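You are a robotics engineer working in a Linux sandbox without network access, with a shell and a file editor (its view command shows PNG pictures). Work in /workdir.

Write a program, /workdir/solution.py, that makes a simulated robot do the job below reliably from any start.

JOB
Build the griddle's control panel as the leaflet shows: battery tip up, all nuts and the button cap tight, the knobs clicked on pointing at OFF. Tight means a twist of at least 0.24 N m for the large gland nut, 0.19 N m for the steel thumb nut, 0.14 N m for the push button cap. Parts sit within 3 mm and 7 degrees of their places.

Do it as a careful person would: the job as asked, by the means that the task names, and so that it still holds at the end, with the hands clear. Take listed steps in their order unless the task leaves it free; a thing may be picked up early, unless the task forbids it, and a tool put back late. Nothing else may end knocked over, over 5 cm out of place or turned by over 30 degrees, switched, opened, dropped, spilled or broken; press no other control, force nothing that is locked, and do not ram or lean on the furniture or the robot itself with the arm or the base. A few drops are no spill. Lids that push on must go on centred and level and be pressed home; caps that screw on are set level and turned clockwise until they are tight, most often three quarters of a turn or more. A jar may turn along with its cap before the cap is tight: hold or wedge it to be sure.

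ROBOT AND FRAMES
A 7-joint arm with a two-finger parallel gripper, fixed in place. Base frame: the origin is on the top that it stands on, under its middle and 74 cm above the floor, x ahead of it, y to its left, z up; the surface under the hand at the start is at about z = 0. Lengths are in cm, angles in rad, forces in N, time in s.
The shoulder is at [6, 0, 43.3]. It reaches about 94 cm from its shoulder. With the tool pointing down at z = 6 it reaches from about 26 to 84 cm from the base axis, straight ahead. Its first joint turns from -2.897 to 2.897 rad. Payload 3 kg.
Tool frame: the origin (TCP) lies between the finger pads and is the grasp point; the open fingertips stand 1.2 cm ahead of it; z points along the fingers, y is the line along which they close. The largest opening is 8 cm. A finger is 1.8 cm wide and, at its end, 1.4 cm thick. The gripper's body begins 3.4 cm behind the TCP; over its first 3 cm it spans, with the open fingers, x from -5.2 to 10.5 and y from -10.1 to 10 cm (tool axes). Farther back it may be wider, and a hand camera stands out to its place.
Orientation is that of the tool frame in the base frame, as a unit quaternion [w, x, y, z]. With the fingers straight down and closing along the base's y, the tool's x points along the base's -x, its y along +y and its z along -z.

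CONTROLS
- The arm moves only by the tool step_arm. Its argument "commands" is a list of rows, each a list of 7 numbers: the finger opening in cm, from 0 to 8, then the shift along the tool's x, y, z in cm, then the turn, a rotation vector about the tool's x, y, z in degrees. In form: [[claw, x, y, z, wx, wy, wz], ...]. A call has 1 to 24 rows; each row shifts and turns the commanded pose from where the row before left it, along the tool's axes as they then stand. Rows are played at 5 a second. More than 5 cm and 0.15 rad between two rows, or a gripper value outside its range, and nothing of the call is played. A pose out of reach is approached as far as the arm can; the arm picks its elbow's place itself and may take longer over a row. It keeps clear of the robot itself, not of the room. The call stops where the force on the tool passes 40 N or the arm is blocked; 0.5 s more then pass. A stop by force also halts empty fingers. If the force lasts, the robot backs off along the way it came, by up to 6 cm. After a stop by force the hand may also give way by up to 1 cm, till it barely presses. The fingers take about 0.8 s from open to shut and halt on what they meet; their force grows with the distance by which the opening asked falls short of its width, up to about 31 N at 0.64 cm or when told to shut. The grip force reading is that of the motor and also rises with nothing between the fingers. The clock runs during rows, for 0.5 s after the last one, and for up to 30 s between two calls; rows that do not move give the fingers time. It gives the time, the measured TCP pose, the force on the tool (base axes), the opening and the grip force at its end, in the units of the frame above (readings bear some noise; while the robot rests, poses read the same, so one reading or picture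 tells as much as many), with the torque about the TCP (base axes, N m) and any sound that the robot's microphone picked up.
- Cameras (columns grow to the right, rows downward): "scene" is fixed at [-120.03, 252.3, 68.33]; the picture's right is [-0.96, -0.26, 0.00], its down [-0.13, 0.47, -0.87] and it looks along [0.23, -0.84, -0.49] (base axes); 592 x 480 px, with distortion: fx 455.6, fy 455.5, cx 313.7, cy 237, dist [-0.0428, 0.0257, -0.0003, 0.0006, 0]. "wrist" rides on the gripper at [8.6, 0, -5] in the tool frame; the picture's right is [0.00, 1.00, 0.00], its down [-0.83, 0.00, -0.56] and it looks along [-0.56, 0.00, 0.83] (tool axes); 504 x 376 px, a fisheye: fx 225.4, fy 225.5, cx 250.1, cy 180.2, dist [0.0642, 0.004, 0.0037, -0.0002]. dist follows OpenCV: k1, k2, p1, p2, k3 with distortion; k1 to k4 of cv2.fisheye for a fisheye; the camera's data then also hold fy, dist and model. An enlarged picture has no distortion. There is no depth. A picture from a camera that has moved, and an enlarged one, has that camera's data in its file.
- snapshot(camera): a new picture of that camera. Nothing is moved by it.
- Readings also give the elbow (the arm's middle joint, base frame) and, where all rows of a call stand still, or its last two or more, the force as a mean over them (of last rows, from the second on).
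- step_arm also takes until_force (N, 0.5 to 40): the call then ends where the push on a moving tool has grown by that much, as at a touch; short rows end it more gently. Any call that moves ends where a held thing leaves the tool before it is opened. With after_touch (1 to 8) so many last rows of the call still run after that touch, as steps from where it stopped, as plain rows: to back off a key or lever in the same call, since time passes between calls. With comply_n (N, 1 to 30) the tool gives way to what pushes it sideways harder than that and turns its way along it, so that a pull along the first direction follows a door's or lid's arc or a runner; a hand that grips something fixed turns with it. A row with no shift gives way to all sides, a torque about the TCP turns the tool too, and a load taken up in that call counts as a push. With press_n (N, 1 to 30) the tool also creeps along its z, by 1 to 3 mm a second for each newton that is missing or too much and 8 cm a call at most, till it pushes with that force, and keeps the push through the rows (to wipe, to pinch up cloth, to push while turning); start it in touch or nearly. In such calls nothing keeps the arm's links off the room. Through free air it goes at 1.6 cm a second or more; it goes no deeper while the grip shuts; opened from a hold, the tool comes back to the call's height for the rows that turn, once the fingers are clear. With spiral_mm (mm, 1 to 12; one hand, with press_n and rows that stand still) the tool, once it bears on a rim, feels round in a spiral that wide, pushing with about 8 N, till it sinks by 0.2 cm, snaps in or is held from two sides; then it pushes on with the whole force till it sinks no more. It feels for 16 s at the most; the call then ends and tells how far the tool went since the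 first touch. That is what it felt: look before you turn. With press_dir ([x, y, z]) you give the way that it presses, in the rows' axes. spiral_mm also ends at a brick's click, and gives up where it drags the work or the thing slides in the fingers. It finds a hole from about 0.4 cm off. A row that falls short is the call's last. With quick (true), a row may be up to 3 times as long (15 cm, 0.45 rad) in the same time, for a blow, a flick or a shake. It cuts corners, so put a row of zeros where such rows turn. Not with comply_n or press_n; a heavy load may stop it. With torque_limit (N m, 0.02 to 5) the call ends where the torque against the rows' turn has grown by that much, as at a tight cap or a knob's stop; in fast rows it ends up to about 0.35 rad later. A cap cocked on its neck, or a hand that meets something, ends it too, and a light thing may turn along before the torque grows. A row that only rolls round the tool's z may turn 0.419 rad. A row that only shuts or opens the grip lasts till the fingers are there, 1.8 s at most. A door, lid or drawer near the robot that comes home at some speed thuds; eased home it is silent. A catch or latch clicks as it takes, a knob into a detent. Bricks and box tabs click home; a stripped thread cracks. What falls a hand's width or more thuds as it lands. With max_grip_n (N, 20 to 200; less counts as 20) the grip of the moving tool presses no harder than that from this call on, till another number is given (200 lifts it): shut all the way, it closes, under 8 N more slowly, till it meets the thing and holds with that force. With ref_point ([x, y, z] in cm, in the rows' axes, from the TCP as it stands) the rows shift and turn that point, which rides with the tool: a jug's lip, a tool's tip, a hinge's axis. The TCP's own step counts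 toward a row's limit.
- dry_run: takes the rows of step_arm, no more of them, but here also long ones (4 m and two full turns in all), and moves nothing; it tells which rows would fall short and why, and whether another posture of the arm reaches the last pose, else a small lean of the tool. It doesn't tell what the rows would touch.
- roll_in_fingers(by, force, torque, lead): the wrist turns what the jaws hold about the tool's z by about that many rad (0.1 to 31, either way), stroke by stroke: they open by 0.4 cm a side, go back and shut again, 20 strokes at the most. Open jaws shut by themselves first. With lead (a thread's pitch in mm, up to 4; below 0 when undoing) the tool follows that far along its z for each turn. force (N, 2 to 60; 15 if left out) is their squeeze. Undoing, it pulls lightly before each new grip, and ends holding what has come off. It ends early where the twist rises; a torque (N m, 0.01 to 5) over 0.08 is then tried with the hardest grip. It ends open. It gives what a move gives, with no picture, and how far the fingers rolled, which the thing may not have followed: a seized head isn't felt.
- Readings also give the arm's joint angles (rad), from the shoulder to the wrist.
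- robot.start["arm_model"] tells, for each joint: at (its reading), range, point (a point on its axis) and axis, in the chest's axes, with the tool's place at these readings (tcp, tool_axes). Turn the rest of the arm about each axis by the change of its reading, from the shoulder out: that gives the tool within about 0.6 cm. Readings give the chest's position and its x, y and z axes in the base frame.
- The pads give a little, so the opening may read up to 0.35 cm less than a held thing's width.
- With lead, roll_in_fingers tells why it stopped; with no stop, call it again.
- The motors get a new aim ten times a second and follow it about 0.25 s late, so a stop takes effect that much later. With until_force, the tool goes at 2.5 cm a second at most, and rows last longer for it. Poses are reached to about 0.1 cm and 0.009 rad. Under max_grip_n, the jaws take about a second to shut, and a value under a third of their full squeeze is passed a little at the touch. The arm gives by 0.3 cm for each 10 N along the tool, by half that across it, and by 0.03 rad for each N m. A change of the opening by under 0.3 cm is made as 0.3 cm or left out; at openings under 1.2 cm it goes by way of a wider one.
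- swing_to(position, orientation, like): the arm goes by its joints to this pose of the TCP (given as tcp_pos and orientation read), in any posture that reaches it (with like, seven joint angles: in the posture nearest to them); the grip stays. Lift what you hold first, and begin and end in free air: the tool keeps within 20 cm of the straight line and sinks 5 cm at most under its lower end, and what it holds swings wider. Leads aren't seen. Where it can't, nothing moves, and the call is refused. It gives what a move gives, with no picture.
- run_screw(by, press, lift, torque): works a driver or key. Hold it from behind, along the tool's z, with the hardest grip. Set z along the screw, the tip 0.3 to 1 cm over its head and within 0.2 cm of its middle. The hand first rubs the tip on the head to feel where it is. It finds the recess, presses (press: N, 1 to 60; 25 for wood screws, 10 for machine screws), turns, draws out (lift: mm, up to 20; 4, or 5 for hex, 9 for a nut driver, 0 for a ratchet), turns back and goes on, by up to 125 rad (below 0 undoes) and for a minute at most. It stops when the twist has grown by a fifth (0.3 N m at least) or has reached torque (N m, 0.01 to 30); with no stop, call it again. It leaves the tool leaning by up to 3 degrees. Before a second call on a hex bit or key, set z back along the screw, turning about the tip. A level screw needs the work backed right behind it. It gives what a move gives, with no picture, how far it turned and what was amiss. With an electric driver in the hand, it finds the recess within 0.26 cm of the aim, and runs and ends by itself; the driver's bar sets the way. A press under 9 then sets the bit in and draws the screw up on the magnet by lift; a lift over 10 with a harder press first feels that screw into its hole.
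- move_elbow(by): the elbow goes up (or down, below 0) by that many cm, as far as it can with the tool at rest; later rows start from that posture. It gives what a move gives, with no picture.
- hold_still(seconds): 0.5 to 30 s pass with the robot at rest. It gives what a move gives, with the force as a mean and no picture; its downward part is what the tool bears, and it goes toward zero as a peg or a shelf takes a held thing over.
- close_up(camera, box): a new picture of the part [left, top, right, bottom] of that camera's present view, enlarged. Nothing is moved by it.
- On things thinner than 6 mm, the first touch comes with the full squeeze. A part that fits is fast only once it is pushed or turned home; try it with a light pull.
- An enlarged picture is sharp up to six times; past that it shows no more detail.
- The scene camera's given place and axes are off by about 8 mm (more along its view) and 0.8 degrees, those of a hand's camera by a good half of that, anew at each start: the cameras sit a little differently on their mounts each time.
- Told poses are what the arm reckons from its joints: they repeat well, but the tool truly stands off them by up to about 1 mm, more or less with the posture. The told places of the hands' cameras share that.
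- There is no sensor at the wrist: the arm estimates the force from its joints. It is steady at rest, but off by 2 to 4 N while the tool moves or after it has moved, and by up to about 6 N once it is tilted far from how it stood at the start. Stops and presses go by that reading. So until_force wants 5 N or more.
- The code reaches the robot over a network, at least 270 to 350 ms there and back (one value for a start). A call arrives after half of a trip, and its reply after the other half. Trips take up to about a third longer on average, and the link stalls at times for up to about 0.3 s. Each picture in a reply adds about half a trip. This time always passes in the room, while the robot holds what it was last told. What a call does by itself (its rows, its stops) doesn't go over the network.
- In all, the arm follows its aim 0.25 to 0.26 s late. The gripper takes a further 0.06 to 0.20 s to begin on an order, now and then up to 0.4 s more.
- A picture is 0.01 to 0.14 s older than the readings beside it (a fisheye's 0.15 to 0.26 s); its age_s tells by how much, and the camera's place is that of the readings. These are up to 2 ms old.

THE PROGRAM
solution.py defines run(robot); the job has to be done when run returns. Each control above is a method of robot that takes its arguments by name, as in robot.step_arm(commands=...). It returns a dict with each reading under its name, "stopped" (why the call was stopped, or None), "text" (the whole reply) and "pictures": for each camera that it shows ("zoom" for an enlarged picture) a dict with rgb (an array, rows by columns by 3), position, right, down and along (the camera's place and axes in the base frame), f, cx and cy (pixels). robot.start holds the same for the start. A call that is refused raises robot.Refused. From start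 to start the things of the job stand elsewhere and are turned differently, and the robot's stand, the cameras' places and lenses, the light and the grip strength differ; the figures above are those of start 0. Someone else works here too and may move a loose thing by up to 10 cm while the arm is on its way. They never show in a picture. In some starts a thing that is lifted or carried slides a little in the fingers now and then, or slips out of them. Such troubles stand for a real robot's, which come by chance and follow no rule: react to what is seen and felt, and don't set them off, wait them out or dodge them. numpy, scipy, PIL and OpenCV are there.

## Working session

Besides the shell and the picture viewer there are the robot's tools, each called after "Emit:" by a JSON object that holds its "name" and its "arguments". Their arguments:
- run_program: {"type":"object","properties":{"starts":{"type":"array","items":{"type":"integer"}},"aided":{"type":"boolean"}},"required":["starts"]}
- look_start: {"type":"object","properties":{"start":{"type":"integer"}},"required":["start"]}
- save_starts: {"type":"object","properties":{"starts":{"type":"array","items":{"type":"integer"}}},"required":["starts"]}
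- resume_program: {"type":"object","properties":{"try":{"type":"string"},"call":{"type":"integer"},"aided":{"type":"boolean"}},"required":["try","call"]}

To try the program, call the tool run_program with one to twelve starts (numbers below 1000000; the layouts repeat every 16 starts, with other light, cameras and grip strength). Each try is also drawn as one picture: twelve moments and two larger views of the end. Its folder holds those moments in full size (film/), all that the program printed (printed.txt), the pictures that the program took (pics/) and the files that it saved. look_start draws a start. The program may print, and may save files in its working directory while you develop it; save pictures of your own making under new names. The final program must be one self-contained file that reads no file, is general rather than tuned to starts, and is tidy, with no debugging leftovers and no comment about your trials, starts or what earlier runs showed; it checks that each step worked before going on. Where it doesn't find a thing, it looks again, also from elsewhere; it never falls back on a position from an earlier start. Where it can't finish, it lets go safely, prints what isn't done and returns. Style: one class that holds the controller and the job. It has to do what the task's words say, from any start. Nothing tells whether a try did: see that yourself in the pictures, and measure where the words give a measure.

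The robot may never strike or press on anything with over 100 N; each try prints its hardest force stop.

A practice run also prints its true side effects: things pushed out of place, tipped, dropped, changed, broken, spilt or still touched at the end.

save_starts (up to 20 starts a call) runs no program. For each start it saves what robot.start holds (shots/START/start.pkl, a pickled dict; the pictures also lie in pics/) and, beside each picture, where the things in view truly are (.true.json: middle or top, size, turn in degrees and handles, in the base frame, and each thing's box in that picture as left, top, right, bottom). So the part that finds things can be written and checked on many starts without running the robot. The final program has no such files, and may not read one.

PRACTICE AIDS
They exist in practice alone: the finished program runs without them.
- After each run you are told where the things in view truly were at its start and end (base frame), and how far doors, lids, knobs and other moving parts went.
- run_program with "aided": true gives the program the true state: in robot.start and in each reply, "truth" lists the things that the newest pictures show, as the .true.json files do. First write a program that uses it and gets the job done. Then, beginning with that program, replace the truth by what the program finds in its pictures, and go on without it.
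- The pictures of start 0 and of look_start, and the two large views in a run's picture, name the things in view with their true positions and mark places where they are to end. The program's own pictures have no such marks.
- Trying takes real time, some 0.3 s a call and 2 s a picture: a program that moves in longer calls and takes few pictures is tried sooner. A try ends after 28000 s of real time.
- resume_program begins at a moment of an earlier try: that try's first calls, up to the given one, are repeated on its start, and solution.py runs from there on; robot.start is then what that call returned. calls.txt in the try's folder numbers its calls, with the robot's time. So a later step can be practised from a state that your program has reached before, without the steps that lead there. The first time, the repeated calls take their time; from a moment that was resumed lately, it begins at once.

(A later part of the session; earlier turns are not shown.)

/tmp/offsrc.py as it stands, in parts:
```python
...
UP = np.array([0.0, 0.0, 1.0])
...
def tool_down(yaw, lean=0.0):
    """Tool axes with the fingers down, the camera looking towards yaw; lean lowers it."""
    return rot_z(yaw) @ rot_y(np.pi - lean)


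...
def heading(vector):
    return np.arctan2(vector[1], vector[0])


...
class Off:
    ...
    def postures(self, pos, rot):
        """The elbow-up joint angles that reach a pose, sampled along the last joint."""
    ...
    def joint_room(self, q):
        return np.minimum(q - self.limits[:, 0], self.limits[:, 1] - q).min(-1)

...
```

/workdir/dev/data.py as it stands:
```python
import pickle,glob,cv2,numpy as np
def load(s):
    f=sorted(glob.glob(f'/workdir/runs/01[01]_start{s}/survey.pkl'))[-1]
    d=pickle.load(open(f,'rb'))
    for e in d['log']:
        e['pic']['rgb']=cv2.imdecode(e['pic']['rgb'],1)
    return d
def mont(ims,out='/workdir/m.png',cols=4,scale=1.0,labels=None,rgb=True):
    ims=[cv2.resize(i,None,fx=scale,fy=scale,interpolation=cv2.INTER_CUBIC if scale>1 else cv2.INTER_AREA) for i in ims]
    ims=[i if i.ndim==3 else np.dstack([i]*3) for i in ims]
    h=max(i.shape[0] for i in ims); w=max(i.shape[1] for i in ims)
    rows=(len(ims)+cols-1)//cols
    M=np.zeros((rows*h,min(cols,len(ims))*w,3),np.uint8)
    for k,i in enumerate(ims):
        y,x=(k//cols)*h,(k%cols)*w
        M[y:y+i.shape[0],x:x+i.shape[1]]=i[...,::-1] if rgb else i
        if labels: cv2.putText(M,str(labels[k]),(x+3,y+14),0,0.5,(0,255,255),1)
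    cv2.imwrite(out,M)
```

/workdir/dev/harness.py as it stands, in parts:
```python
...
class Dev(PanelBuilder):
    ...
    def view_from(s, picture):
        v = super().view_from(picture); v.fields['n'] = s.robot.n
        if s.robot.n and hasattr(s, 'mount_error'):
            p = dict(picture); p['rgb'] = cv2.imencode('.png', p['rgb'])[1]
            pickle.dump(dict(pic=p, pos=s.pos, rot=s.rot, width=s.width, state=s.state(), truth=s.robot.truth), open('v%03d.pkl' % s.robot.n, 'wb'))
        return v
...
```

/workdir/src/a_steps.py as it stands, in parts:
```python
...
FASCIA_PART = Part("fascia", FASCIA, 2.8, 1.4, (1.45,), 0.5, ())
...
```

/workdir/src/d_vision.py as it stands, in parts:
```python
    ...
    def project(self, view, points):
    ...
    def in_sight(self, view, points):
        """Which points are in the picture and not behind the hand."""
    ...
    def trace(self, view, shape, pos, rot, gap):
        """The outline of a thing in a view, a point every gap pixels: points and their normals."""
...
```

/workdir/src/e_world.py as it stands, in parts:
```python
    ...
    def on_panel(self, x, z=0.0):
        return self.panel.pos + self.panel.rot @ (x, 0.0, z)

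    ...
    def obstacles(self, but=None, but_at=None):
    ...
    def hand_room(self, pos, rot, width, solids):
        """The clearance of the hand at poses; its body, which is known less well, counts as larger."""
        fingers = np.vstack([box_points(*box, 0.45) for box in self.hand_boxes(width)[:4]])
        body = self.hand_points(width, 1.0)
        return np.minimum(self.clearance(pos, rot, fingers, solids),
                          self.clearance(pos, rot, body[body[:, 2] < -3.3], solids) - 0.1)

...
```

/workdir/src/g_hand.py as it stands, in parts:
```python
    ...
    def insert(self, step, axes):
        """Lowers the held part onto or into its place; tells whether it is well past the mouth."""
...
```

```bash
cd /workdir; for s in 9 11; do echo == $s; awk '/> find fascia/{f=1} f' runs/016_start$s/log.txt | cut -c1-210; done; echo == 0; tail -14 runs/016_start0/log.txt | cut -c1-210;  echo == 1; tail -14 runs/016_start1/log.txt | cut -c1-210
```

```text
== 9
> find fascia
> check_fascia
  #63 swing 54.1 -8.6 24.1
     hunt FASCIA v64 s0.72 49.63 -5.09 0.00 d 0.46 -0.03 0.00 yaw 43.8 tilt 0.0
     fit FASCIA v64 s0.91 49.41 -5.29 -0.00 d -0.22 -0.20 -0.00 yaw -136.2 tilt 0.0
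     fit LEAFLET v65 s0.51 54.41 -10.76 0.00 d -0.17 -0.25 0.00 yaw -137.0 tilt 0.0
< check_fascia None cpu 0.8 
< find  cpu 0.8 
> take ('fascia', array([49.41, -5.29, -0.  ]))
== 11
> find fascia
> check_fascia
  #74 swing 39.9 14.3 24.0
     hunt FASCIA v75 s0.91 36.82 19.54 0.00 d 0.14 0.15 0.00 yaw -88.3 tilt 0.0
     fit FASCIA v75 s0.91 36.82 19.54 0.00 d -0.00 0.00 0.00 yaw -88.3 tilt 0.0
     fit LEAFLET v76 s0.69 46.49 19.57 0.00 d -0.25 -0.32 0.00 yaw -91.7 tilt 0.0
< check_fascia None cpu 0.5 
< find  cpu 0.5 
> take ('fascia', array([36.82, 19.54,  0.  ]))
== 0
     locate TRAY v56 s0.88 29.65 44.86 -0.00 d -0.01 0.03 -0.00 yaw -90.1 tilt 0.0
   stock: fascia [37.3 14.3  0. ]; gland nut [19.3 41.5  0.4]; gland nut [28.  51.3  0.4]; seal bush [24.5 43.   0.4]; seal bush [21.7 53.8  0.4]; valve spindle [38.1 51.   0.4]; battery [38.1 45.   0.4]
     fit LEAFLET v57 s0.46 45.21 14.32 -0.00 d 0.02 0.26 -0.00 yaw -88.9 tilt 0.0
< find  cpu 0.4 
> take ('valve spindle', array([38.12, 51.04,  0.4 ]))
  #58 swing 38.1 51.0 11.2
     locate SPINDLE v60 s0.73 38.04 51.00 0.40 d -0.08 -0.04 -0.00 yaw 0.0 tilt 0.0
  #61 t116 step until=7.0 6r c2.0 [-0.10 0.06 2.70 0d] > 38.02 51.04 8.49 F -1 -1 1.1 Tz 0.06 w1.96  
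  #62 t118 step until=7.0 6r c2.0 [0.03 0.04 1.69 -0d] > 37.97 50.93 6.82 F -1 -3 1.8 Tz 0.07 w1.96  
  #63 t119 step 1r c0.0 [0.00 0.00 0.00 0d] > 37.97 50.94 6.84 F -1 -2 2.0 Tz 0.08 w0.95  
  #64 t121 step 5r c0.0 [0.05 -0.07 -9.26 -0d] > 37.97 50.99 16.07 F -1 1 -0.8 Tz 0.05 w0.95  
< take True cpu 0.4 ('held', array([ 0.06, -0.1 ,  6.44]), array([-0.,  0., -1.]))
> go_over ('valve spindle', 7.2)
< go_over None cpu 0.2 ('held', array([ 0.06, -0.1 ,  6.44]), array([-0.,  0., -1.]))
== 1
     fit FASCIA v49 s0.91 37.42 24.87 0.00 d 0.00 0.00 0.00 yaw -91.7 tilt 0.0
     fit LEAFLET v50 s0.44 47.11 25.99 0.00 d -0.33 0.19 -0.00 yaw -89.3 tilt 0.0
< check_fascia None cpu 0.8 
< find  cpu 0.8 
> take ('fascia', array([37.42, 24.87,  0.  ]))
  #51 swing 37.4 24.9 11.2
     locate FASCIA v53 s0.92 37.34 24.87 -0.00 d -0.09 0.00 -0.00 yaw -91.7 tilt 0.0
  #54 t107 step until=7.0 17r c6.6 [0.02 0.07 8.05 0d] > 37.42 24.86 3.22 F 0 -1 1.6 Tz 0.02 w6.55  
  #55 t109 step until=7.0 6r c6.6 [-0.01 0.08 1.77 -0d] > 37.38 24.85 1.45 F -1 -1 1.3 Tz -0.04 w6.55  
  #56 t111 step 1r c0.0 [0.00 0.00 0.00 0d] > 37.38 24.85 1.46 F 0 -0 1.0 Tz 0.05 w5.59  
  #57 t113 step 5r c0.0 [-0.02 0.04 -9.69 0d] > 37.26 24.86 11.16 F 1 -0 -2.6 Tz -0.08 w5.59  
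< take True cpu 0.3 ('held', array([-0.01,  0.05,  1.46]), array([-0., -0., -1.]))
> go_over ('fascia', 0.0)
< go_over None cpu 0.0 ('held', array([-0.01,  0.05,  1.46]), array([-0., -0., -1.]))
```

```bash
cd /workdir; grep -B6 -A3 STOP runs/016_start9/log.txt | cut -c1-260; cat > dev/st.py <<'E'
import sys,pickle,glob
sys.path.insert(0,'/workdir/dev')
_s=''.join(open(f).read() for f in sorted(glob.glob('/workdir/src/[a-y]_*.py')))+'\nRESUME=None\nTRACED=[]\n'+open('/workdir/dev/harness.py').read()
open('/tmp/stsrc.py','w').write(_s); exec(compile(_s,'/tmp/stsrc.py','exec'))
from data import mont
class NoRobot:
    n=0
    def log(s,*a): print(*a)
def restore(run,n=None):
    f='/workdir/runs/%s/v%03d.pkl'%(run,n) if n else sorted(glob.glob('/workdir/runs/%s/v*.pkl'%run))[-1]
    e=pickle.load(open(f,'rb')); a=Dev.__new__(Dev); a.robot=NoRobot(); a.restore(e['state'])
    p=e['pic']; p['rgb']=cv2.imdecode(p['rgb'],1); a.v=a.view_from(p); a.truth=e['truth']
    return a
def overlay(a,v,items,k=1,gamma=0.7):
    im=cv2.resize(np.clip((v.rgb/255)**gamma*255,0,255).astype(np.uint8),None,fx=k,fy=k,interpolation=cv2.INTER_CUBIC)
    for sh,s in items:
        P,_=a.trace(v,sh,s[0],s[1],6/k); ok=a.in_sight(v,P); U=(a.project(v,P)+0.5)*k-0.5
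        for u,o in zip(U,ok):
            if np.abs(u).max()<5000: cv2.circle(im,tuple(np.round(u).astype(int).tolist()),1,(0,255,0) if o else (255,0,255),-1)
    return im
E
cat > t.py <<'E'
from dev.st import *
for s in (1,9,14,0,5,11):
    a=restore('016_start%d'%s); f=[t for t in a.loose if t.part is FASCIA_PART][0]
    print(s,'fascia v %.1f'%((f.pos-a.panel.pos)@a.panel.rot)[1],'to leaflet %.1f'%-((f.pos-a.leaflet.pos)@a.leaflet.rot)[1], 'leaflet v %.1f'%((a.leaflet.pos-a.panel.pos)@a.panel.rot)[1])
a=restore('016_start0'); P=a.on_panel(7.2); print(P)
for z in (8.5,12,16.4):
    print(z,[ (len(a.postures(P+z*UP,tool_down(y))), round(float(a.hand_room(P+z*UP,tool_down(y),2,a.obstacles(but_at=7.2))),1)) for y in np.arange(12)*np.pi/6])
    print('   ',[ round(float(a.joint_room(q).max()),2) if len(q:=a.postures(P+z*UP,tool_down(y))) else None for y in np.arange(12)*np.pi/6])
a=restore('016_start1'); P=a.on_panel(0); 
for y in (0,np.pi):
  for d in (0,8,-8):
    for z in (7,14.8):
        q=a.postures(P+z*UP+d*a.panel.rot[:,1],tool_down(heading(a.panel.rot[:,0])+y)); print(y,d,z,len(q),q[a.joint_room(q).argmax()] if len(q) else '')
E
python t.py
```

```text
  #38 swing 10.7 -39.7 46.0
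     hunt LEAFLET v33 s0.57 54.58 -10.51 -0.00 d 0.67 -1.26 0.00 yaw -137.4 tilt 0.0
< find  cpu 1.8 
> take ('battery', array([69.22, 15.5 ,  0.4 ]))
  #40 swing 11.4 -45.8 49.0
  #41 swing 34.2 -47.0 40.4
  #42 t82 swin  > 50.04 -40.85 34.67 F 0 2 0.1 Tz -0.05 w7.99 STOP e on the tool passed its limit at 40 N (the readings are from after the stop); the {'stops so far': '1, the hardest at 40 N'}
  #43 swing 50.0 -40.9 37.6
  #44 t85 swin  > 51.75 -39.49 36.81 F 0 -0 -0.2 Tz -0.03 w7.99 STOP e on the tool passed its limit at 45 N (the readings are from after the stop); the {'stops so far': '2, the hardest at 45 N'}
  #45 swing 62.7 -13.5 31.0
  #46 swing 69.2 15.5 11.1
     locate BATTERY v48 s0.68 69.25 15.49 0.40 d 0.02 -0.02 0.00 yaw -0.0 tilt 0.0
1 fascia v 13.2 to leaflet 9.7 leaflet v 22.9
9 fascia v 15.9 to leaflet 7.3 leaflet v 23.3
14 fascia v 15.0 to leaflet 7.6 leaflet v 22.9
0 fascia v 13.3 to leaflet 7.9 leaflet v 21.2
5 fascia v 15.2 to leaflet 7.6 leaflet v 22.7
11 fascia v 11.9 to leaflet 9.9 leaflet v 21.8
[23.09  7.76 -0.  ]
8.5 [(98, -1.3), (100, -2.5), (118, 0.4), (112, -2.0), (99, -1.9), (99, -1.0), (101, 2.6), (118, 1.9), (120, 1.4), (120, -2.0), (114, -1.9), (98, -1.0)]
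    [0.25, 0.24, 0.25, 0.25, 0.25, 0.25, 0.25, 0.25, 0.25, 0.25, 0.25, 0.25]
12 [(80, -1.3), (80, -2.5), (98, 0.4), (93, -2.0), (79, -1.9), (80, -1.0), (93, 2.9), (100, 2.9), (101, 2.0), (100, -2.0), (101, -1.9), (86, -1.0)]
    [0.21, 0.21, 0.21, 0.21, 0.21, 0.21, 0.21, 0.21, 0.21, 0.21, 0.21, 0.21]
16.4 [(65, -1.3), (65, -2.5), (83, 0.4), (77, -2.0), (65, -1.9), (68, -1.0), (85, 2.9), (85, 2.9), (86, 2.0), (86, -2.0), (86, -1.9), (79, -1.0)]
    [0.18, 0.18, 0.18, 0.18, 0.18, 0.18, 0.18, 0.18, 0.18, 0.18, 0.18, 0.18]
0 0 7 213 [ 0.88  0.56 -0.17  2.56 -1.88 -0.1  -2.27]
0 0 14.8 128 [ 0.65  0.42  0.43  2.46  2.62 -0.35 -0.2 ]
0 8 7 146 [ 1.78  0.73 -0.67  2.52  1.55  0.42  1.1 ]
0 8 14.8 99 [ 2.36  0.96 -1.24  2.64  1.51  0.89  1.24]
0 -8 7 180 [ 0.97  0.55 -0.02  2.59 -2.41 -0.01 -1.52]
0 -8 14.8 120 [ 1.48  0.32 -0.47  2.63 -2.54 -0.26 -1.29]
3.141592653589793 0 7 233 [ 0.88  0.56 -0.17  2.56 -1.88 -0.1   0.87]
3.141592653589793 0 14.8 145 [ 0.65  0.42  0.44  2.46  2.61 -0.35 -3.33]
3.141592653589793 8 7 160 [ 1.67  0.68 -0.58  2.52  1.5   0.35 -2.04]
3.141592653589793 8 14.8 113 [ 2.33  0.88 -1.22  2.64  1.47  0.82 -1.89]
3.141592653589793 -8 7 194 [ 1.38  0.55  0.02  2.59  2.41 -0.01 -2.76]
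3.141592653589793 -8 14.8 116 [ 0.86  0.33  0.48  2.64  2.52 -0.26 -2.96]
```

```bash
cd /workdir; ls; ls src dev; wc -l src/*; cat build.py; cat src/a_head.py src/a_shapes.py src/a_steps.py src/b_class.py
```

```text
build.py
dev
lay.py
m.png
m2.png
m3.png
o1.txt
o2.txt
pics
runs
shots
solution.py
src
start0
t.py
t2.py
dev:
base.py
cal0.pkl
cal1.pkl
data.py
e1.py
e2.py
e3.py
e4.py
e5.py
harness.py
kin.py
mont.py
off.py
ov.py
st.py
stub.py
survey_main.py
vis0.py
vis1.py

src:
a_head.py
a_shapes.py
a_steps.py
b_class.py
c_motion.py
d_vision.py
e_world.py
f_look.py
g_hand.py
   99 src/a_head.py
   70 src/a_shapes.py
   48 src/a_steps.py
   16 src/b_class.py
  236 src/c_motion.py
  217 src/d_vision.py
   86 src/e_world.py
  236 src/f_look.py
  242 src/g_hand.py
 1250 total
"""build.py final | build.py MAIN.py [run_dir call]"""
import sys,glob,base64,zlib,re
src=''.join(open(f).read() for f in sorted(glob.glob('/workdir/src/[a-y]_*.py')))
if sys.argv[1]=='final':
    out=src+open('/workdir/src/z_run.py').read()
else:
    res=None
    if len(sys.argv)>2: res=(int(sys.argv[3]),base64.b64encode(zlib.compress(open('/workdir/runs/%s/c%03d.pkl'%(sys.argv[2],int(sys.argv[3])),'rb').read())).decode())
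    T="survey check_panel find take go_over look_at_held look_at_place insert screw click let_go confirm put_down do_step check_fascia stand_up".split()
    out=src+'\nRESUME=%r\nTRACED=%r\n'%(res,T)+open('/workdir/dev/harness.py').read()+open(sys.argv[1]).read()
open('/workdir/solution.py','w').write(out); compile(out,'solution.py','exec'); print(len(out.splitlines()),'lines')
"""Builds the griddle's control panel with one arm and its wrist camera.

Lengths are in cm, angles in rad, forces in N and torques in N m. A pose is a pair of
position and rotation matrix in the base frame.
"""
from collections import namedtuple
from functools import lru_cache

import cv2
import numpy as np
from scipy.optimize import least_squares
from scipy.spatial.transform import Rotation

UP = np.array([0.0, 0.0, 1.0])
FLAT = np.array([1.0, 1.0, 0.0])
LEVEL = np.eye(3)

# The arm, with all joints at zero: shoulder, then the steps to elbow, wrist and TCP.
SHOULDER = np.array([6.0, 0.0, 43.3])
UPPER_ARM = np.array([8.25, 0.0, 31.6])
FOREARM = np.array([-8.25, 0.0, 38.4])
WRIST_TO_TCP = np.array([-8.8, 0.0, 20.7])
FINGER_TIP = 1.2

# A solid is an upright box with rounded sides (a cylinder where it is all rounding).
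Solid = namedtuple("Solid", "centre half radius axes", defaults=(0.0, LEVEL))
STAND = (
    Solid((-5.0, 4.35, 8.35), (19.9, 17.7, 2.0)),
    Solid((0.0, 0.0, 3.0), (0.0, 0.0, 4.0), 13.0),
    Solid((6.0, 0.0, 30.0), (0.0, 0.0, 20.0), 10.2),
)
TABLE = Solid((0.0, 0.0, -50.0), (200.0, 200.0, 50.0))
CLUTTER_TOP = 8.8


def rot_z(angle):
    c, s = np.cos(angle), np.sin(angle)
    o = np.zeros_like(c)
    return np.stack([c, -s, o, s, c, o, o, o, o + 1], -1).reshape(np.shape(angle) + (3, 3))


def rot_y(angle):
    c, s = np.cos(angle), np.sin(angle)
    o = np.zeros_like(c)
    return np.stack([c, o, s, o, o + 1, o, -s, o, c], -1).reshape(np.shape(angle) + (3, 3))


def tool_down(yaw, lean=0.0):
    """Tool axes with the fingers down, the camera looking towards yaw; lean lowers it."""
    return rot_z(yaw) @ rot_y(np.pi - lean)


def unit(v):
    return v / (np.linalg.norm(v, axis=-1, keepdims=True) + 1e-12)


def wrap(angle):
    return (angle + np.pi) % (2 * np.pi) - np.pi


def box_points(low, high, step):
    """Points on the surface of a box."""
    axes = [np.linspace(a, b, int(np.ceil((b - a) / step)) + 1) for a, b in zip(low, high)]
    points = np.stack(np.meshgrid(*axes), -1).reshape(-1, 3)
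    return points[np.any(np.isclose(points, low) | np.isclose(points, high), axis=1)]


def distance_to(solid, points):
    """Signed distance of points from a solid."""
    d = np.abs((points - solid.centre) @ solid.axes) - solid.half
    side = np.hypot(np.maximum(d[..., 0], 0), np.maximum(d[..., 1], 0)) - solid.radius
    side = side + np.minimum(np.maximum(d[..., 0], d[..., 1]), 0)
    return (np.hypot(np.maximum(side, 0), np.maximum(d[..., 2], 0))
            + np.minimum(np.maximum(side, d[..., 2]), 0))



def grid(reach, step):
    """Offsets on a regular grid, within a reach along each axis."""
    axes = [np.arange(-int(r / step), int(r / step) + 1) * step for r in reach]
    return np.stack(np.meshgrid(*axes), -1).reshape(-1, 3)


def heading(vector):
    return np.arctan2(vector[1], vector[0])


def turned_by(rotation_vector):
    return Rotation.from_rotvec(rotation_vector).as_matrix()


def cylinder(foot, radius, height, axes=LEVEL):
    return Solid(foot + axes[:, 2] * height / 2, (0.0, 0.0, height / 2), radius, axes)


def block(thing, low, high):
    """A box given by its corners in the frame of a thing."""
    low, high = np.array(low, float), np.array(high, float)
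    return Solid(thing.pos + thing.rot @ (low + high) / 2, (high - low) / 2, 0.0, thing.rot)


# A shape is what the camera looks for: turned profiles at (x, y), and straight edges.
# A profile lists (radius, height) corners and runs round the material.
# What lies under its floor, or behind the profiles of its cover, does not show.
Shape = namedtuple("Shape", "turned edges floor cover", defaults=((), -np.inf, ()))


def lathe(*profile):
    return Shape(((0.0, 0.0, profile),))


def placed(shape, x, y=0.0, z=0.0):
    """The turned profiles of a shape, shifted."""
    return tuple((a + x, b + y, tuple((r, h + z) for r, h in profile))
                 for a, b, profile in shape.turned)


def lifted(edges, z):
    return tuple(tuple((x, y, h + z) for x, y, h in edge) for edge in edges)


def frame(x0, x1, y0, y1, z0, z1=None):
    """The edges of a rectangle that rises from z0 at y0 to z1 at y1."""
    z1 = z0 if z1 is None else z1
    corners = ((x0, y0, z0), (x1, y0, z0), (x1, y1, z1), (x0, y1, z1))
    return tuple(zip(corners, corners[1:] + corners[:1]))


SPINDLE = lathe((0, 0), (0.77, 0), (0.77, 1.92), (0.7, 2.0), (0.5, 2.0), (0.5, 7.28), (0.39, 7.4),
                (0, 7.4))
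BUSH = lathe((0.53, 0), (0.78, 0), (0.78, 1.56), (0.75, 1.6), (0.56, 1.6), (0.53, 1.56))
GLAND_NUT = lathe((1.36, 0), (1.68, 0), (1.68, 1.5), (1.65, 1.74), (1.6, 1.8), (0.6, 1.8),
                  (0.54, 1.74), (0.54, 1.5), (1.36, 1.5))
BATTERY = lathe((0, 0), (0.71, 0), (0.71, 3.6), (0.71, 4.8), (0.6, 4.9), (0.27, 4.9), (0.27, 5.05),
                (0, 5.05))
THUMB_NUT = lathe((0.33, 0), (0.7, 0), (0.7, 0.6), (1.17, 0.6), (1.17, 1.45), (1.12, 1.5),
                  (0.38, 1.5), (0.33, 1.45))
CAP = lathe((1.25, 0), (1.58, 0), (1.58, 1.5), (1.56, 1.8), (1.46, 1.9), (0.9, 1.9), (0.9, 2.3),
            (0.8, 2.4), (0, 2.4), (0, 1.5), (1.25, 1.5))
BEZEL = lathe((0.56, 0), (0.95, 0), (0.95, 0.7), (2.16, 0.7), (2.16, 1.42), (2.08, 1.5),
              (0.65, 1.5), (0.56, 1.42))
KNOB = lathe((0, 0), (1.78, 0), (1.79, 1.3), (1.75, 1.55), (1.66, 1.65), (0, 1.65))
POINTER = KNOB._replace(edges=frame(-1.6, -0.2, -0.2, 0.2, 2.85) + frame(-1.7, 1.7, -0.55, 0.55, 2.85))

VALVE = lathe((0, 1.2), (1.5, 1.2), (1.5, 1.75), (1.27, 1.8), (1.32, 3.6), (1.32, 4.48), (1.2, 4.6),
              (0.93, 4.6), (0.83, 4.5), (0.83, 1.8), (0, 1.8))
TUBE = lathe((0, 1.2), (1.5, 1.2), (1.5, 3.15), (1.2, 3.2), (1.2, 7.5), (1.1, 7.6), (0.86, 7.6),
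             (0.76, 7.5), (0.76, 3.0), (0, 3.0))
POST = lathe((0, 1.2), (0.8, 1.2), (0.8, 6.35), (0.75, 6.4), (0.3, 6.4), (0.3, 7.85), (0.18, 8.0),
             (0, 8.0))
HOLDER = lathe((0.82, 0.4), (1.2, 0.4), (1.2, 1.6), (0.82, 1.6))

# Places along the manifold's x axis, which points away from the igniter.
IGNITER, VALVES, POSTS = -7.8, (0.0, 7.2), (-13.5, 13.5)
MANIFOLD = Shape(
    placed(TUBE, IGNITER) + placed(VALVE, VALVES[0]) + placed(VALVE, VALVES[1])
    + placed(POST, POSTS[0]) + placed(POST, POSTS[1]),
    frame(-15.7, 15.7, -5.4, 5.8, 1.2) + frame(-3.95, 13.1, 3.55, 5.25, 2.4))
FASCIA = Shape(
    tuple((x, 0.0, ((r, 1.4),)) for x, r in (
        (IGNITER, 1.28), (VALVES[0], 1.08), (VALVES[1], 1.08), (POSTS[0], 0.38), (POSTS[1], 0.38))),
    frame(-15.15, 15.15, -2.8, 2.8, 1.4))
TRAY = Shape((), frame(-10.9, 10.9, -13.4, 13.4, 1.4) + frame(-10.6, 10.6, -13.1, 13.1, 1.4))
LEAFLET = Shape((), frame(-21.0, 21.0, 0.0, 15.3, 0.0, 26.5))

View = namedtuple("View", "rgb log pos axes focal centre dist tool_pos tool_rot width fields")
Sighting = namedtuple("Sighting", "pos rot score")
FAINT_EDGE = 0.04
STANDING = (0.5, 0.5, 0, 0, 0, 0)

# A tint is a range that brightness, redness or blueness keeps to at a (radius, height) on a
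# part. They are logarithms, taken against the trays' cardboard.
Tint = namedtuple("Tint", "radius height channel low high")
BRIGHT, RED, BLUE = range(3)

# A part has a radius where it is held, and heights of the TCP over its foot to hold it at.
Part = namedtuple("Part", "name shape radius height grips least_score tints")
SPINDLE_PART = Part("valve spindle", SPINDLE, 0.5, 7.4, (6.4,), 0.35,
                    (Tint(0.2, 5.5, BLUE, -9, -0.2),))
BUSH_PART = Part("seal bush", BUSH, 0.78, 1.6, (2.2,), 0.5,
                 (Tint(0.66, 1.6, BRIGHT, 0.1, 9), Tint(0.66, 1.6, BLUE, 0.17, 9)))
GLAND_PART = Part("gland nut", GLAND_NUT, 1.68, 1.8, (2.25,), 0.68,
                  (Tint(1.1, 1.8, BLUE, -9, 0.18), Tint(0.2, 1.8, BRIGHT, -9, -0.3)))
BATTERY_PART = Part("battery", BATTERY, 0.71, 5.05, (4.6,), 0.33, (Tint(0.7, 2.4, RED, 0.25, 9),))
THUMB_PART = Part("thumb nut", THUMB_NUT, 1.17, 1.5, (1.6, 2.3), 0.72,
                  (Tint(0.75, 1.5, BLUE, 0.15, 9),))
CAP_PART = Part("button cap", CAP, 1.58, 2.4, (1.8, 2.3), 0.58,
                (Tint(0.5, 2.4, RED, 0.4, 9), Tint(1.25, 1.9, BLUE, 0.1, 9)))
BEZEL_PART = Part("bezel", BEZEL, 2.16, 1.5, (2.0, 2.3), 0.55, (Tint(1.4, 1.5, BLUE, 0.1, 9),))
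KNOB_PART = Part("knob", KNOB, 1.79, 2.85, (1.7, 2.3), 0.45,
                 (Tint(1.3, 1.65, BRIGHT, -9, -0.2), Tint(1.3, 1.65, BLUE, 0.1, 9)))
FASCIA_PART = Part("fascia", FASCIA, 2.8, 1.4, (1.45,), 0.5, ())
TRAY_PARTS = ((GLAND_PART, BUSH_PART, SPINDLE_PART, BATTERY_PART),
              (CAP_PART, BEZEL_PART, THUMB_PART, KNOB_PART))

# A step puts a part on the manifold at x. Its foot meets the panel at the height mouth and is
# home at the height seat; a part with a torque is screwed there.
Step = namedtuple("Step", "part x mouth seat torque", defaults=(0.0,))
FASCIA_TOP = 6.6
PITCH = 0.15
STEPS = (
    *(Step(SPINDLE_PART, x, 4.6, 1.8) for x in VALVES),
    *(Step(BUSH_PART, x, 9.2, 3.8) for x in VALVES),
    *(Step(GLAND_PART, x, 7.7, 4.0, 0.24) for x in VALVES),
    Step(BATTERY_PART, IGNITER, 7.6, 3.0),
    Step(FASCIA_PART, 0.0, 8.0, FASCIA_TOP - 1.4),
    *(Step(THUMB_PART, x, 8.0, 6.6, 0.19) for x in POSTS),
    Step(CAP_PART, IGNITER, 8.0, 6.6, 0.14),
    *(Step(BEZEL_PART, x, 9.2, 5.9) for x in VALVES),
    *(Step(KNOB_PART, x, 9.2, 7.5) for x in VALVES),
)

Loose = namedtuple("Loose", "part pos rot")


class Failure(Exception):
    """A step cannot be finished."""


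class PanelBuilder:
    """The arm's controller and the job."""

    def __init__(self, robot):
        self.robot = robot
        self.limits = np.array(robot.start["arm_model"]["range"], float)
        self.note(robot.start)
        self.claw = 8.0
        self.lens = self.view_from(robot.start["pictures"]["wrist"])
        self.mount_error, self.cardboard = np.zeros(6), np.zeros(3)
        self.panel = self.leaflet = None
        self.trays, self.loose, self.done = [], [], []
        self.held = None
```

```bash
cd /workdir; cat src/c_motion.py
```

```text
    # ------------------------------------------------------------------ kinematics

    @staticmethod
    def forward(q):
        """TCP, tool axes, elbow and wrist for joint angles (last axis)."""
        upper = rot_z(q[..., 0]) @ rot_y(q[..., 1]) @ rot_z(q[..., 2])
        fore = upper @ rot_y(q[..., 3])
        hand = fore @ rot_z(q[..., 4]) @ rot_y(q[..., 5])
        elbow = SHOULDER + upper @ UPPER_ARM
        wrist = elbow + fore @ FOREARM
        return wrist + hand @ WRIST_TO_TCP, hand @ rot_z(q[..., 6]), elbow, wrist

    def postures(self, pos, rot):
        """The elbow-up joint angles that reach a pose, sampled along the last joint."""
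        q7 = np.linspace(*self.limits[6], 200)
        hand = rot @ rot_z(-q7)
        reach = pos - hand @ WRIST_TO_TCP - SHOULDER
        a, b = np.linalg.norm(UPPER_ARM), np.linalg.norm(FOREARM)
        kink = np.arctan2(UPPER_ARM[0], UPPER_ARM[2]) - np.arctan2(FOREARM[0], FOREARM[2])
        local = np.einsum("nji,nj->ni", hand, reach)
        with np.errstate(invalid="ignore"):
            q4 = np.arccos(((reach ** 2).sum(1) - a * a - b * b) / (2 * a * b)) + kink
            bent = rot_y(-q4) @ UPPER_ARM + FOREARM
            roll = np.arcsin(-local[:, 1] / bent[:, 0])
        found = []
        for q5 in (roll, wrap(np.pi - roll)):
            q6 = wrap(np.arctan2(bent[:, 0] * np.cos(q5), bent[:, 2])
                      - np.arctan2(local[:, 0], local[:, 2]))
            upper = hand @ rot_y(-q6) @ rot_z(-q5) @ rot_y(-q4)
            for s in (1, -1):
                found.append(np.c_[np.arctan2(s * upper[:, 1, 2], s * upper[:, 0, 2]),
                                   s * np.arccos(np.clip(upper[:, 2, 2], -1, 1)),
                                   np.arctan2(s * upper[:, 2, 1], -s * upper[:, 2, 0]),
                                   q4, q5, q6, q7])
        q = np.vstack(found)
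        return q[(self.joint_room(q) > 0) & (np.abs(q[:, 2]) < 1.5)]

    def joint_room(self, q):
        return np.minimum(q - self.limits[:, 0], self.limits[:, 1] - q).min(-1)

    def posture_for(self, poses):
        """The cost and joint angles of the best posture to begin a run of poses in."""
        first = self.postures(*poses[0])
        q, room, strain = first, self.joint_room(first), 0.0
        for pose in poses[1:]:
            options = self.postures(*pose)
            if not len(options) or not len(first):
                return np.inf, None
            gaps = np.linalg.norm(q[:, None] - options[None], axis=2)
            q, strain = options[gaps.argmin(1)], np.maximum(strain, gaps.min(1))
            room = np.minimum(room, self.joint_room(q))
        if not len(first):
            return np.inf, None
        cost = (6.0 * np.maximum(0.3 - room, 0) + 0.4 * np.abs(first[:, 2])
                + 2.0 * np.maximum(strain - 0.5, 0)
                + 0.12 * np.linalg.norm(first - self.joints, axis=1))
        cost[(room < 0.04) | (strain > 1.2)] = np.inf
        return cost.min(), first[cost.argmin()]

    # ------------------------------------------------------------------ clearance

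    @staticmethod
    def hand_boxes(width):
        """The pads, fingers, body and camera of the hand as boxes in tool axes."""
        h = width / 2
        return np.array([
            ((-0.9, h, -0.7), (0.9, h + 1.5, FINGER_TIP)),
            ((-0.9, -h - 1.5, -0.7), (0.9, -h, FINGER_TIP)),
            ((-1.05, h + 0.8, -3.4), (1.05, h + 2.7, -0.7)),
            ((-1.05, -h - 2.7, -3.4), (1.05, -h - 0.8, -0.7)),
            ((-2.0, -10.3, -6.5), (2.0, 10.3, -3.4)), ((-3.0, -10.3, -11.0), (3.0, 10.3, -6.5)),
            ((-5.2, -1.6, -8.1), (-3.0, 1.6, -4.5)), ((7.6, -1.2, -8.3), (10.9, 1.2, -5.0)),
            ((3.0, -0.5, -9.8), (7.6, 0.5, -7.0))])

    def hand_points(self, width, step):
        """Points on the hand and the wrist, in tool axes."""
        turn = np.arange(0, 2 * np.pi, step / 4.5)
        wrist = [rot_z(turn) @ (4.5, 0.0, z) for z in (-11.0, -15.0, -21.0, -27.0)]
        return np.vstack([box_points(low, high, step) for low, high in self.hand_boxes(width)] + wrist)

    @staticmethod
    def clearance(pos, rot, points, solids):
        """The least distance between tool-fixed points and solids, for one pose or many."""
        world = np.asarray(pos)[..., None, :] + points @ np.swapaxes(rot, -1, -2)
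        flat = world.reshape(-1, 3)
        middle = (flat.min(0) + flat.max(0)) / 2
        spread = np.linalg.norm(flat.max(0) - middle)
        least = np.full(world.shape[:-2], 3.0)
        for solid in solids:
            if distance_to(solid, middle) < spread + 3.0:
                least = np.minimum(least, distance_to(solid, world).min(-1))
        return least

    def air_room(self, pos, rot):
        """The clearance of the hand and its load when all that lies on the table is a block."""
        points = np.vstack([self.hand_points(self.width, 2.0), self.load_points()])
        clutter = Solid((0.0, 0.0, 0.0), (200.0, 200.0, CLUTTER_TOP))
        return self.clearance(pos, rot, points, [clutter, *STAND, *self.leaflet_solids(1.0)])

    def joint_path(self, start, end):
        count = int(np.abs(end - start).max() / 0.06) + 3
        return start + np.linspace(0, 1, count)[:, None] * (end - start)

    def path_is_clear(self, start, end):
        pos, rot, elbow, wrist = self.forward(self.joint_path(start, end))
        if pos[:, 2].min() < min(CLUTTER_TOP + FINGER_TIP, pos[0, 2] - 0.1, pos[-1, 2] - 0.1):
            return False
        if rot[:, 2, 2].max() > min(-0.6, rot[0, 2, 2], rot[-1, 2, 2]) + 0.3:
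            return False
        room = self.air_room(pos, rot)
        arm = np.vstack([wrist, (2 * wrist + elbow) / 3])
        return (room.min() > min(0.3, room[0] - 0.05, room[-1] - 0.05)
                and all(distance_to(s, arm).min() > 9.0 for s in self.leaflet_solids(0.0)))

    def routes(self, goal):
        """Clear ways to a posture as lists of postures, straight or by way of higher poses."""
        start = self.joints
        if self.path_is_clear(start, goal):
            yield [goal]
        for rise in (3.0, 7.0, 13.0, 20.0):
            for shares in ((0.5,), (0.33, 0.67), (0.0, 0.25, 0.5, 0.75, 1.0)):
                for out in (0.0, 6.0, -6.0):
                    way = [self.raised(start, goal, s, rise, out) for s in shares] + [goal]
                    if all(self.path_is_clear(a, b) for a, b in zip([start] + way, way)):
                        yield way

    def raised(self, start, goal, share, rise, out):
        """A posture part of the way from start to goal, with the TCP moved up and outwards."""
        q = start + share * (goal - start)
        ends, here = self.forward(np.array([start, goal]))[0], self.forward(q)[0]
        aim = here + out * unit((here - SHOULDER) * (1, 1, 0))
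        aim[2] = (1 - share) * ends[0, 2] + share * ends[1, 2] + rise
        for _ in range(6):
            pos = self.forward(q + np.vstack([np.zeros(7), 1e-4 * np.eye(7)]))[0]
            slope = (pos[1:] - pos[0]).T / 1e-4
            q = q + slope.T @ np.linalg.solve(slope @ slope.T + 20.0 * np.eye(3), aim - pos[0])
            q = np.clip(q, self.limits[:, 0] + 0.05, self.limits[:, 1] - 0.05)
        return q

    # ------------------------------------------------------------------ motion

    def note(self, reply):
        """Takes over the readings of a reply."""
        w, x, y, z = reply["orientation"]
        self.pos = np.array(reply["tcp_pos"], float)
        self.joints = np.array(reply["joint angles"], float)
        self.rot = Rotation.from_quat([x, y, z, w]).as_matrix()
        self.width = float(reply["width"])
        self.force = np.array(reply["contact_force"], float)
        self.torque = np.array(reply["wrist_torque"], float)
        self.reply = reply
        return reply

    def rows(self, poses, step=4.0, turn=0.13):
        """The rows that lead in straight lines through the poses."""
        rows, (pos, rot) = [], (self.pos, self.rot)
        for goal, goal_rot in poses:
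            spin = Rotation.from_matrix(rot.T @ goal_rot).as_rotvec()
            count = int(max(1, np.ceil(np.linalg.norm(goal - pos) / step),
                            np.ceil(np.linalg.norm(spin) / turn)))
            for _ in range(count):
                shift = rot.T @ (goal - pos) / count
                rows.append([float(v) for v in (self.claw, *shift, *np.degrees(spin / count))])
                rot = rot @ Rotation.from_rotvec(spin / count).as_matrix()
            pos, rot = goal, goal_rot
        return rows

    def play(self, rows, **options):
        """Plays rows; tells whether they ran to their end."""
        for i in range(0, len(rows), 24):
            if self.note(self.robot.step_arm(commands=rows[i:i + 24], **options))["stopped"]:
                return False
        return True

    def move(self, pos, rot=None, step=4.0, **options):
        return self.play(self.rows([(pos, self.rot if rot is None else rot)], step), **options)

    def settle(self, pos, rot):
        """Goes to a pose and corrects what the motors leave over."""
        self.move(pos, rot)
        if np.linalg.norm(self.pos - pos) > 0.09:
            self.move(pos, rot)

    def set_claw(self, width, **options):
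        self.claw = float(np.clip(width, 0.0, 8.0))
        self.play([[self.claw, 0, 0, 0, 0, 0, 0]], **options)

    def can_reach(self, poses):
        reply = self.robot.dry_run(commands=self.rows(poses, step=60.0, turn=3.0))
        return not reply.get("would fall short")

    def swing(self, goal, depth=0):
        """Goes by the joints to a posture, in halves where the way bows out."""
        pos, rot, _, _ = self.forward(self.joint_path(self.joints, goal))
        bow = np.linalg.norm(np.cross(pos - pos[0], unit(pos[-1] - pos[0])), axis=1).max()
        if bow < 17.0 and pos[:, 2].min() > min(pos[0, 2], pos[-1, 2]) - 4.0:
            x, y, z, w = Rotation.from_matrix(rot[-1]).as_quat().tolist()
            try:
                self.note(self.robot.swing_to(position=pos[-1].tolist(), orientation=[w, x, y, z],
                                              like=goal.tolist()))
                return np.linalg.norm(self.pos - pos[-1]) < 1.0
            except self.robot.Refused:
                depth += 1
        return (depth < 3 and self.swing((self.joints + goal) / 2, depth + 1)
                and self.swing(goal, depth + 1))

    def travel(self, goal):
        """Goes through free air to a posture; tells whether it got there."""
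        for attempt in range(3):
            ways = self.routes(goal)
            for _ in range(attempt):
                next(ways, None)
            way = next(ways, None)
            if way is None:
                break
            if all(self.swing(q) for q in way):
                return True
        return False

    def go_to_best(self, options):
        """Goes to the first pose of the best of (cost, poses) options that the arm can follow.

        Gives that option's poses, or None.
        """
        ranked = []
        for cost, poses in sorted(options, key=lambda option: option[0]):
            if len(ranked) >= 4 and cost > sorted(r[0] for r in ranked)[3]:
                break
            extra, q = self.posture_for(poses)
            if np.isfinite(extra):
                ranked.append((cost + extra, q, poses))
        for _, q, poses in sorted(ranked, key=lambda option: option[0])[:6]:
            if self.travel(q) and (len(poses) == 1 or self.can_reach(poses[1:] + poses[:1])):
                return poses
        return None
```

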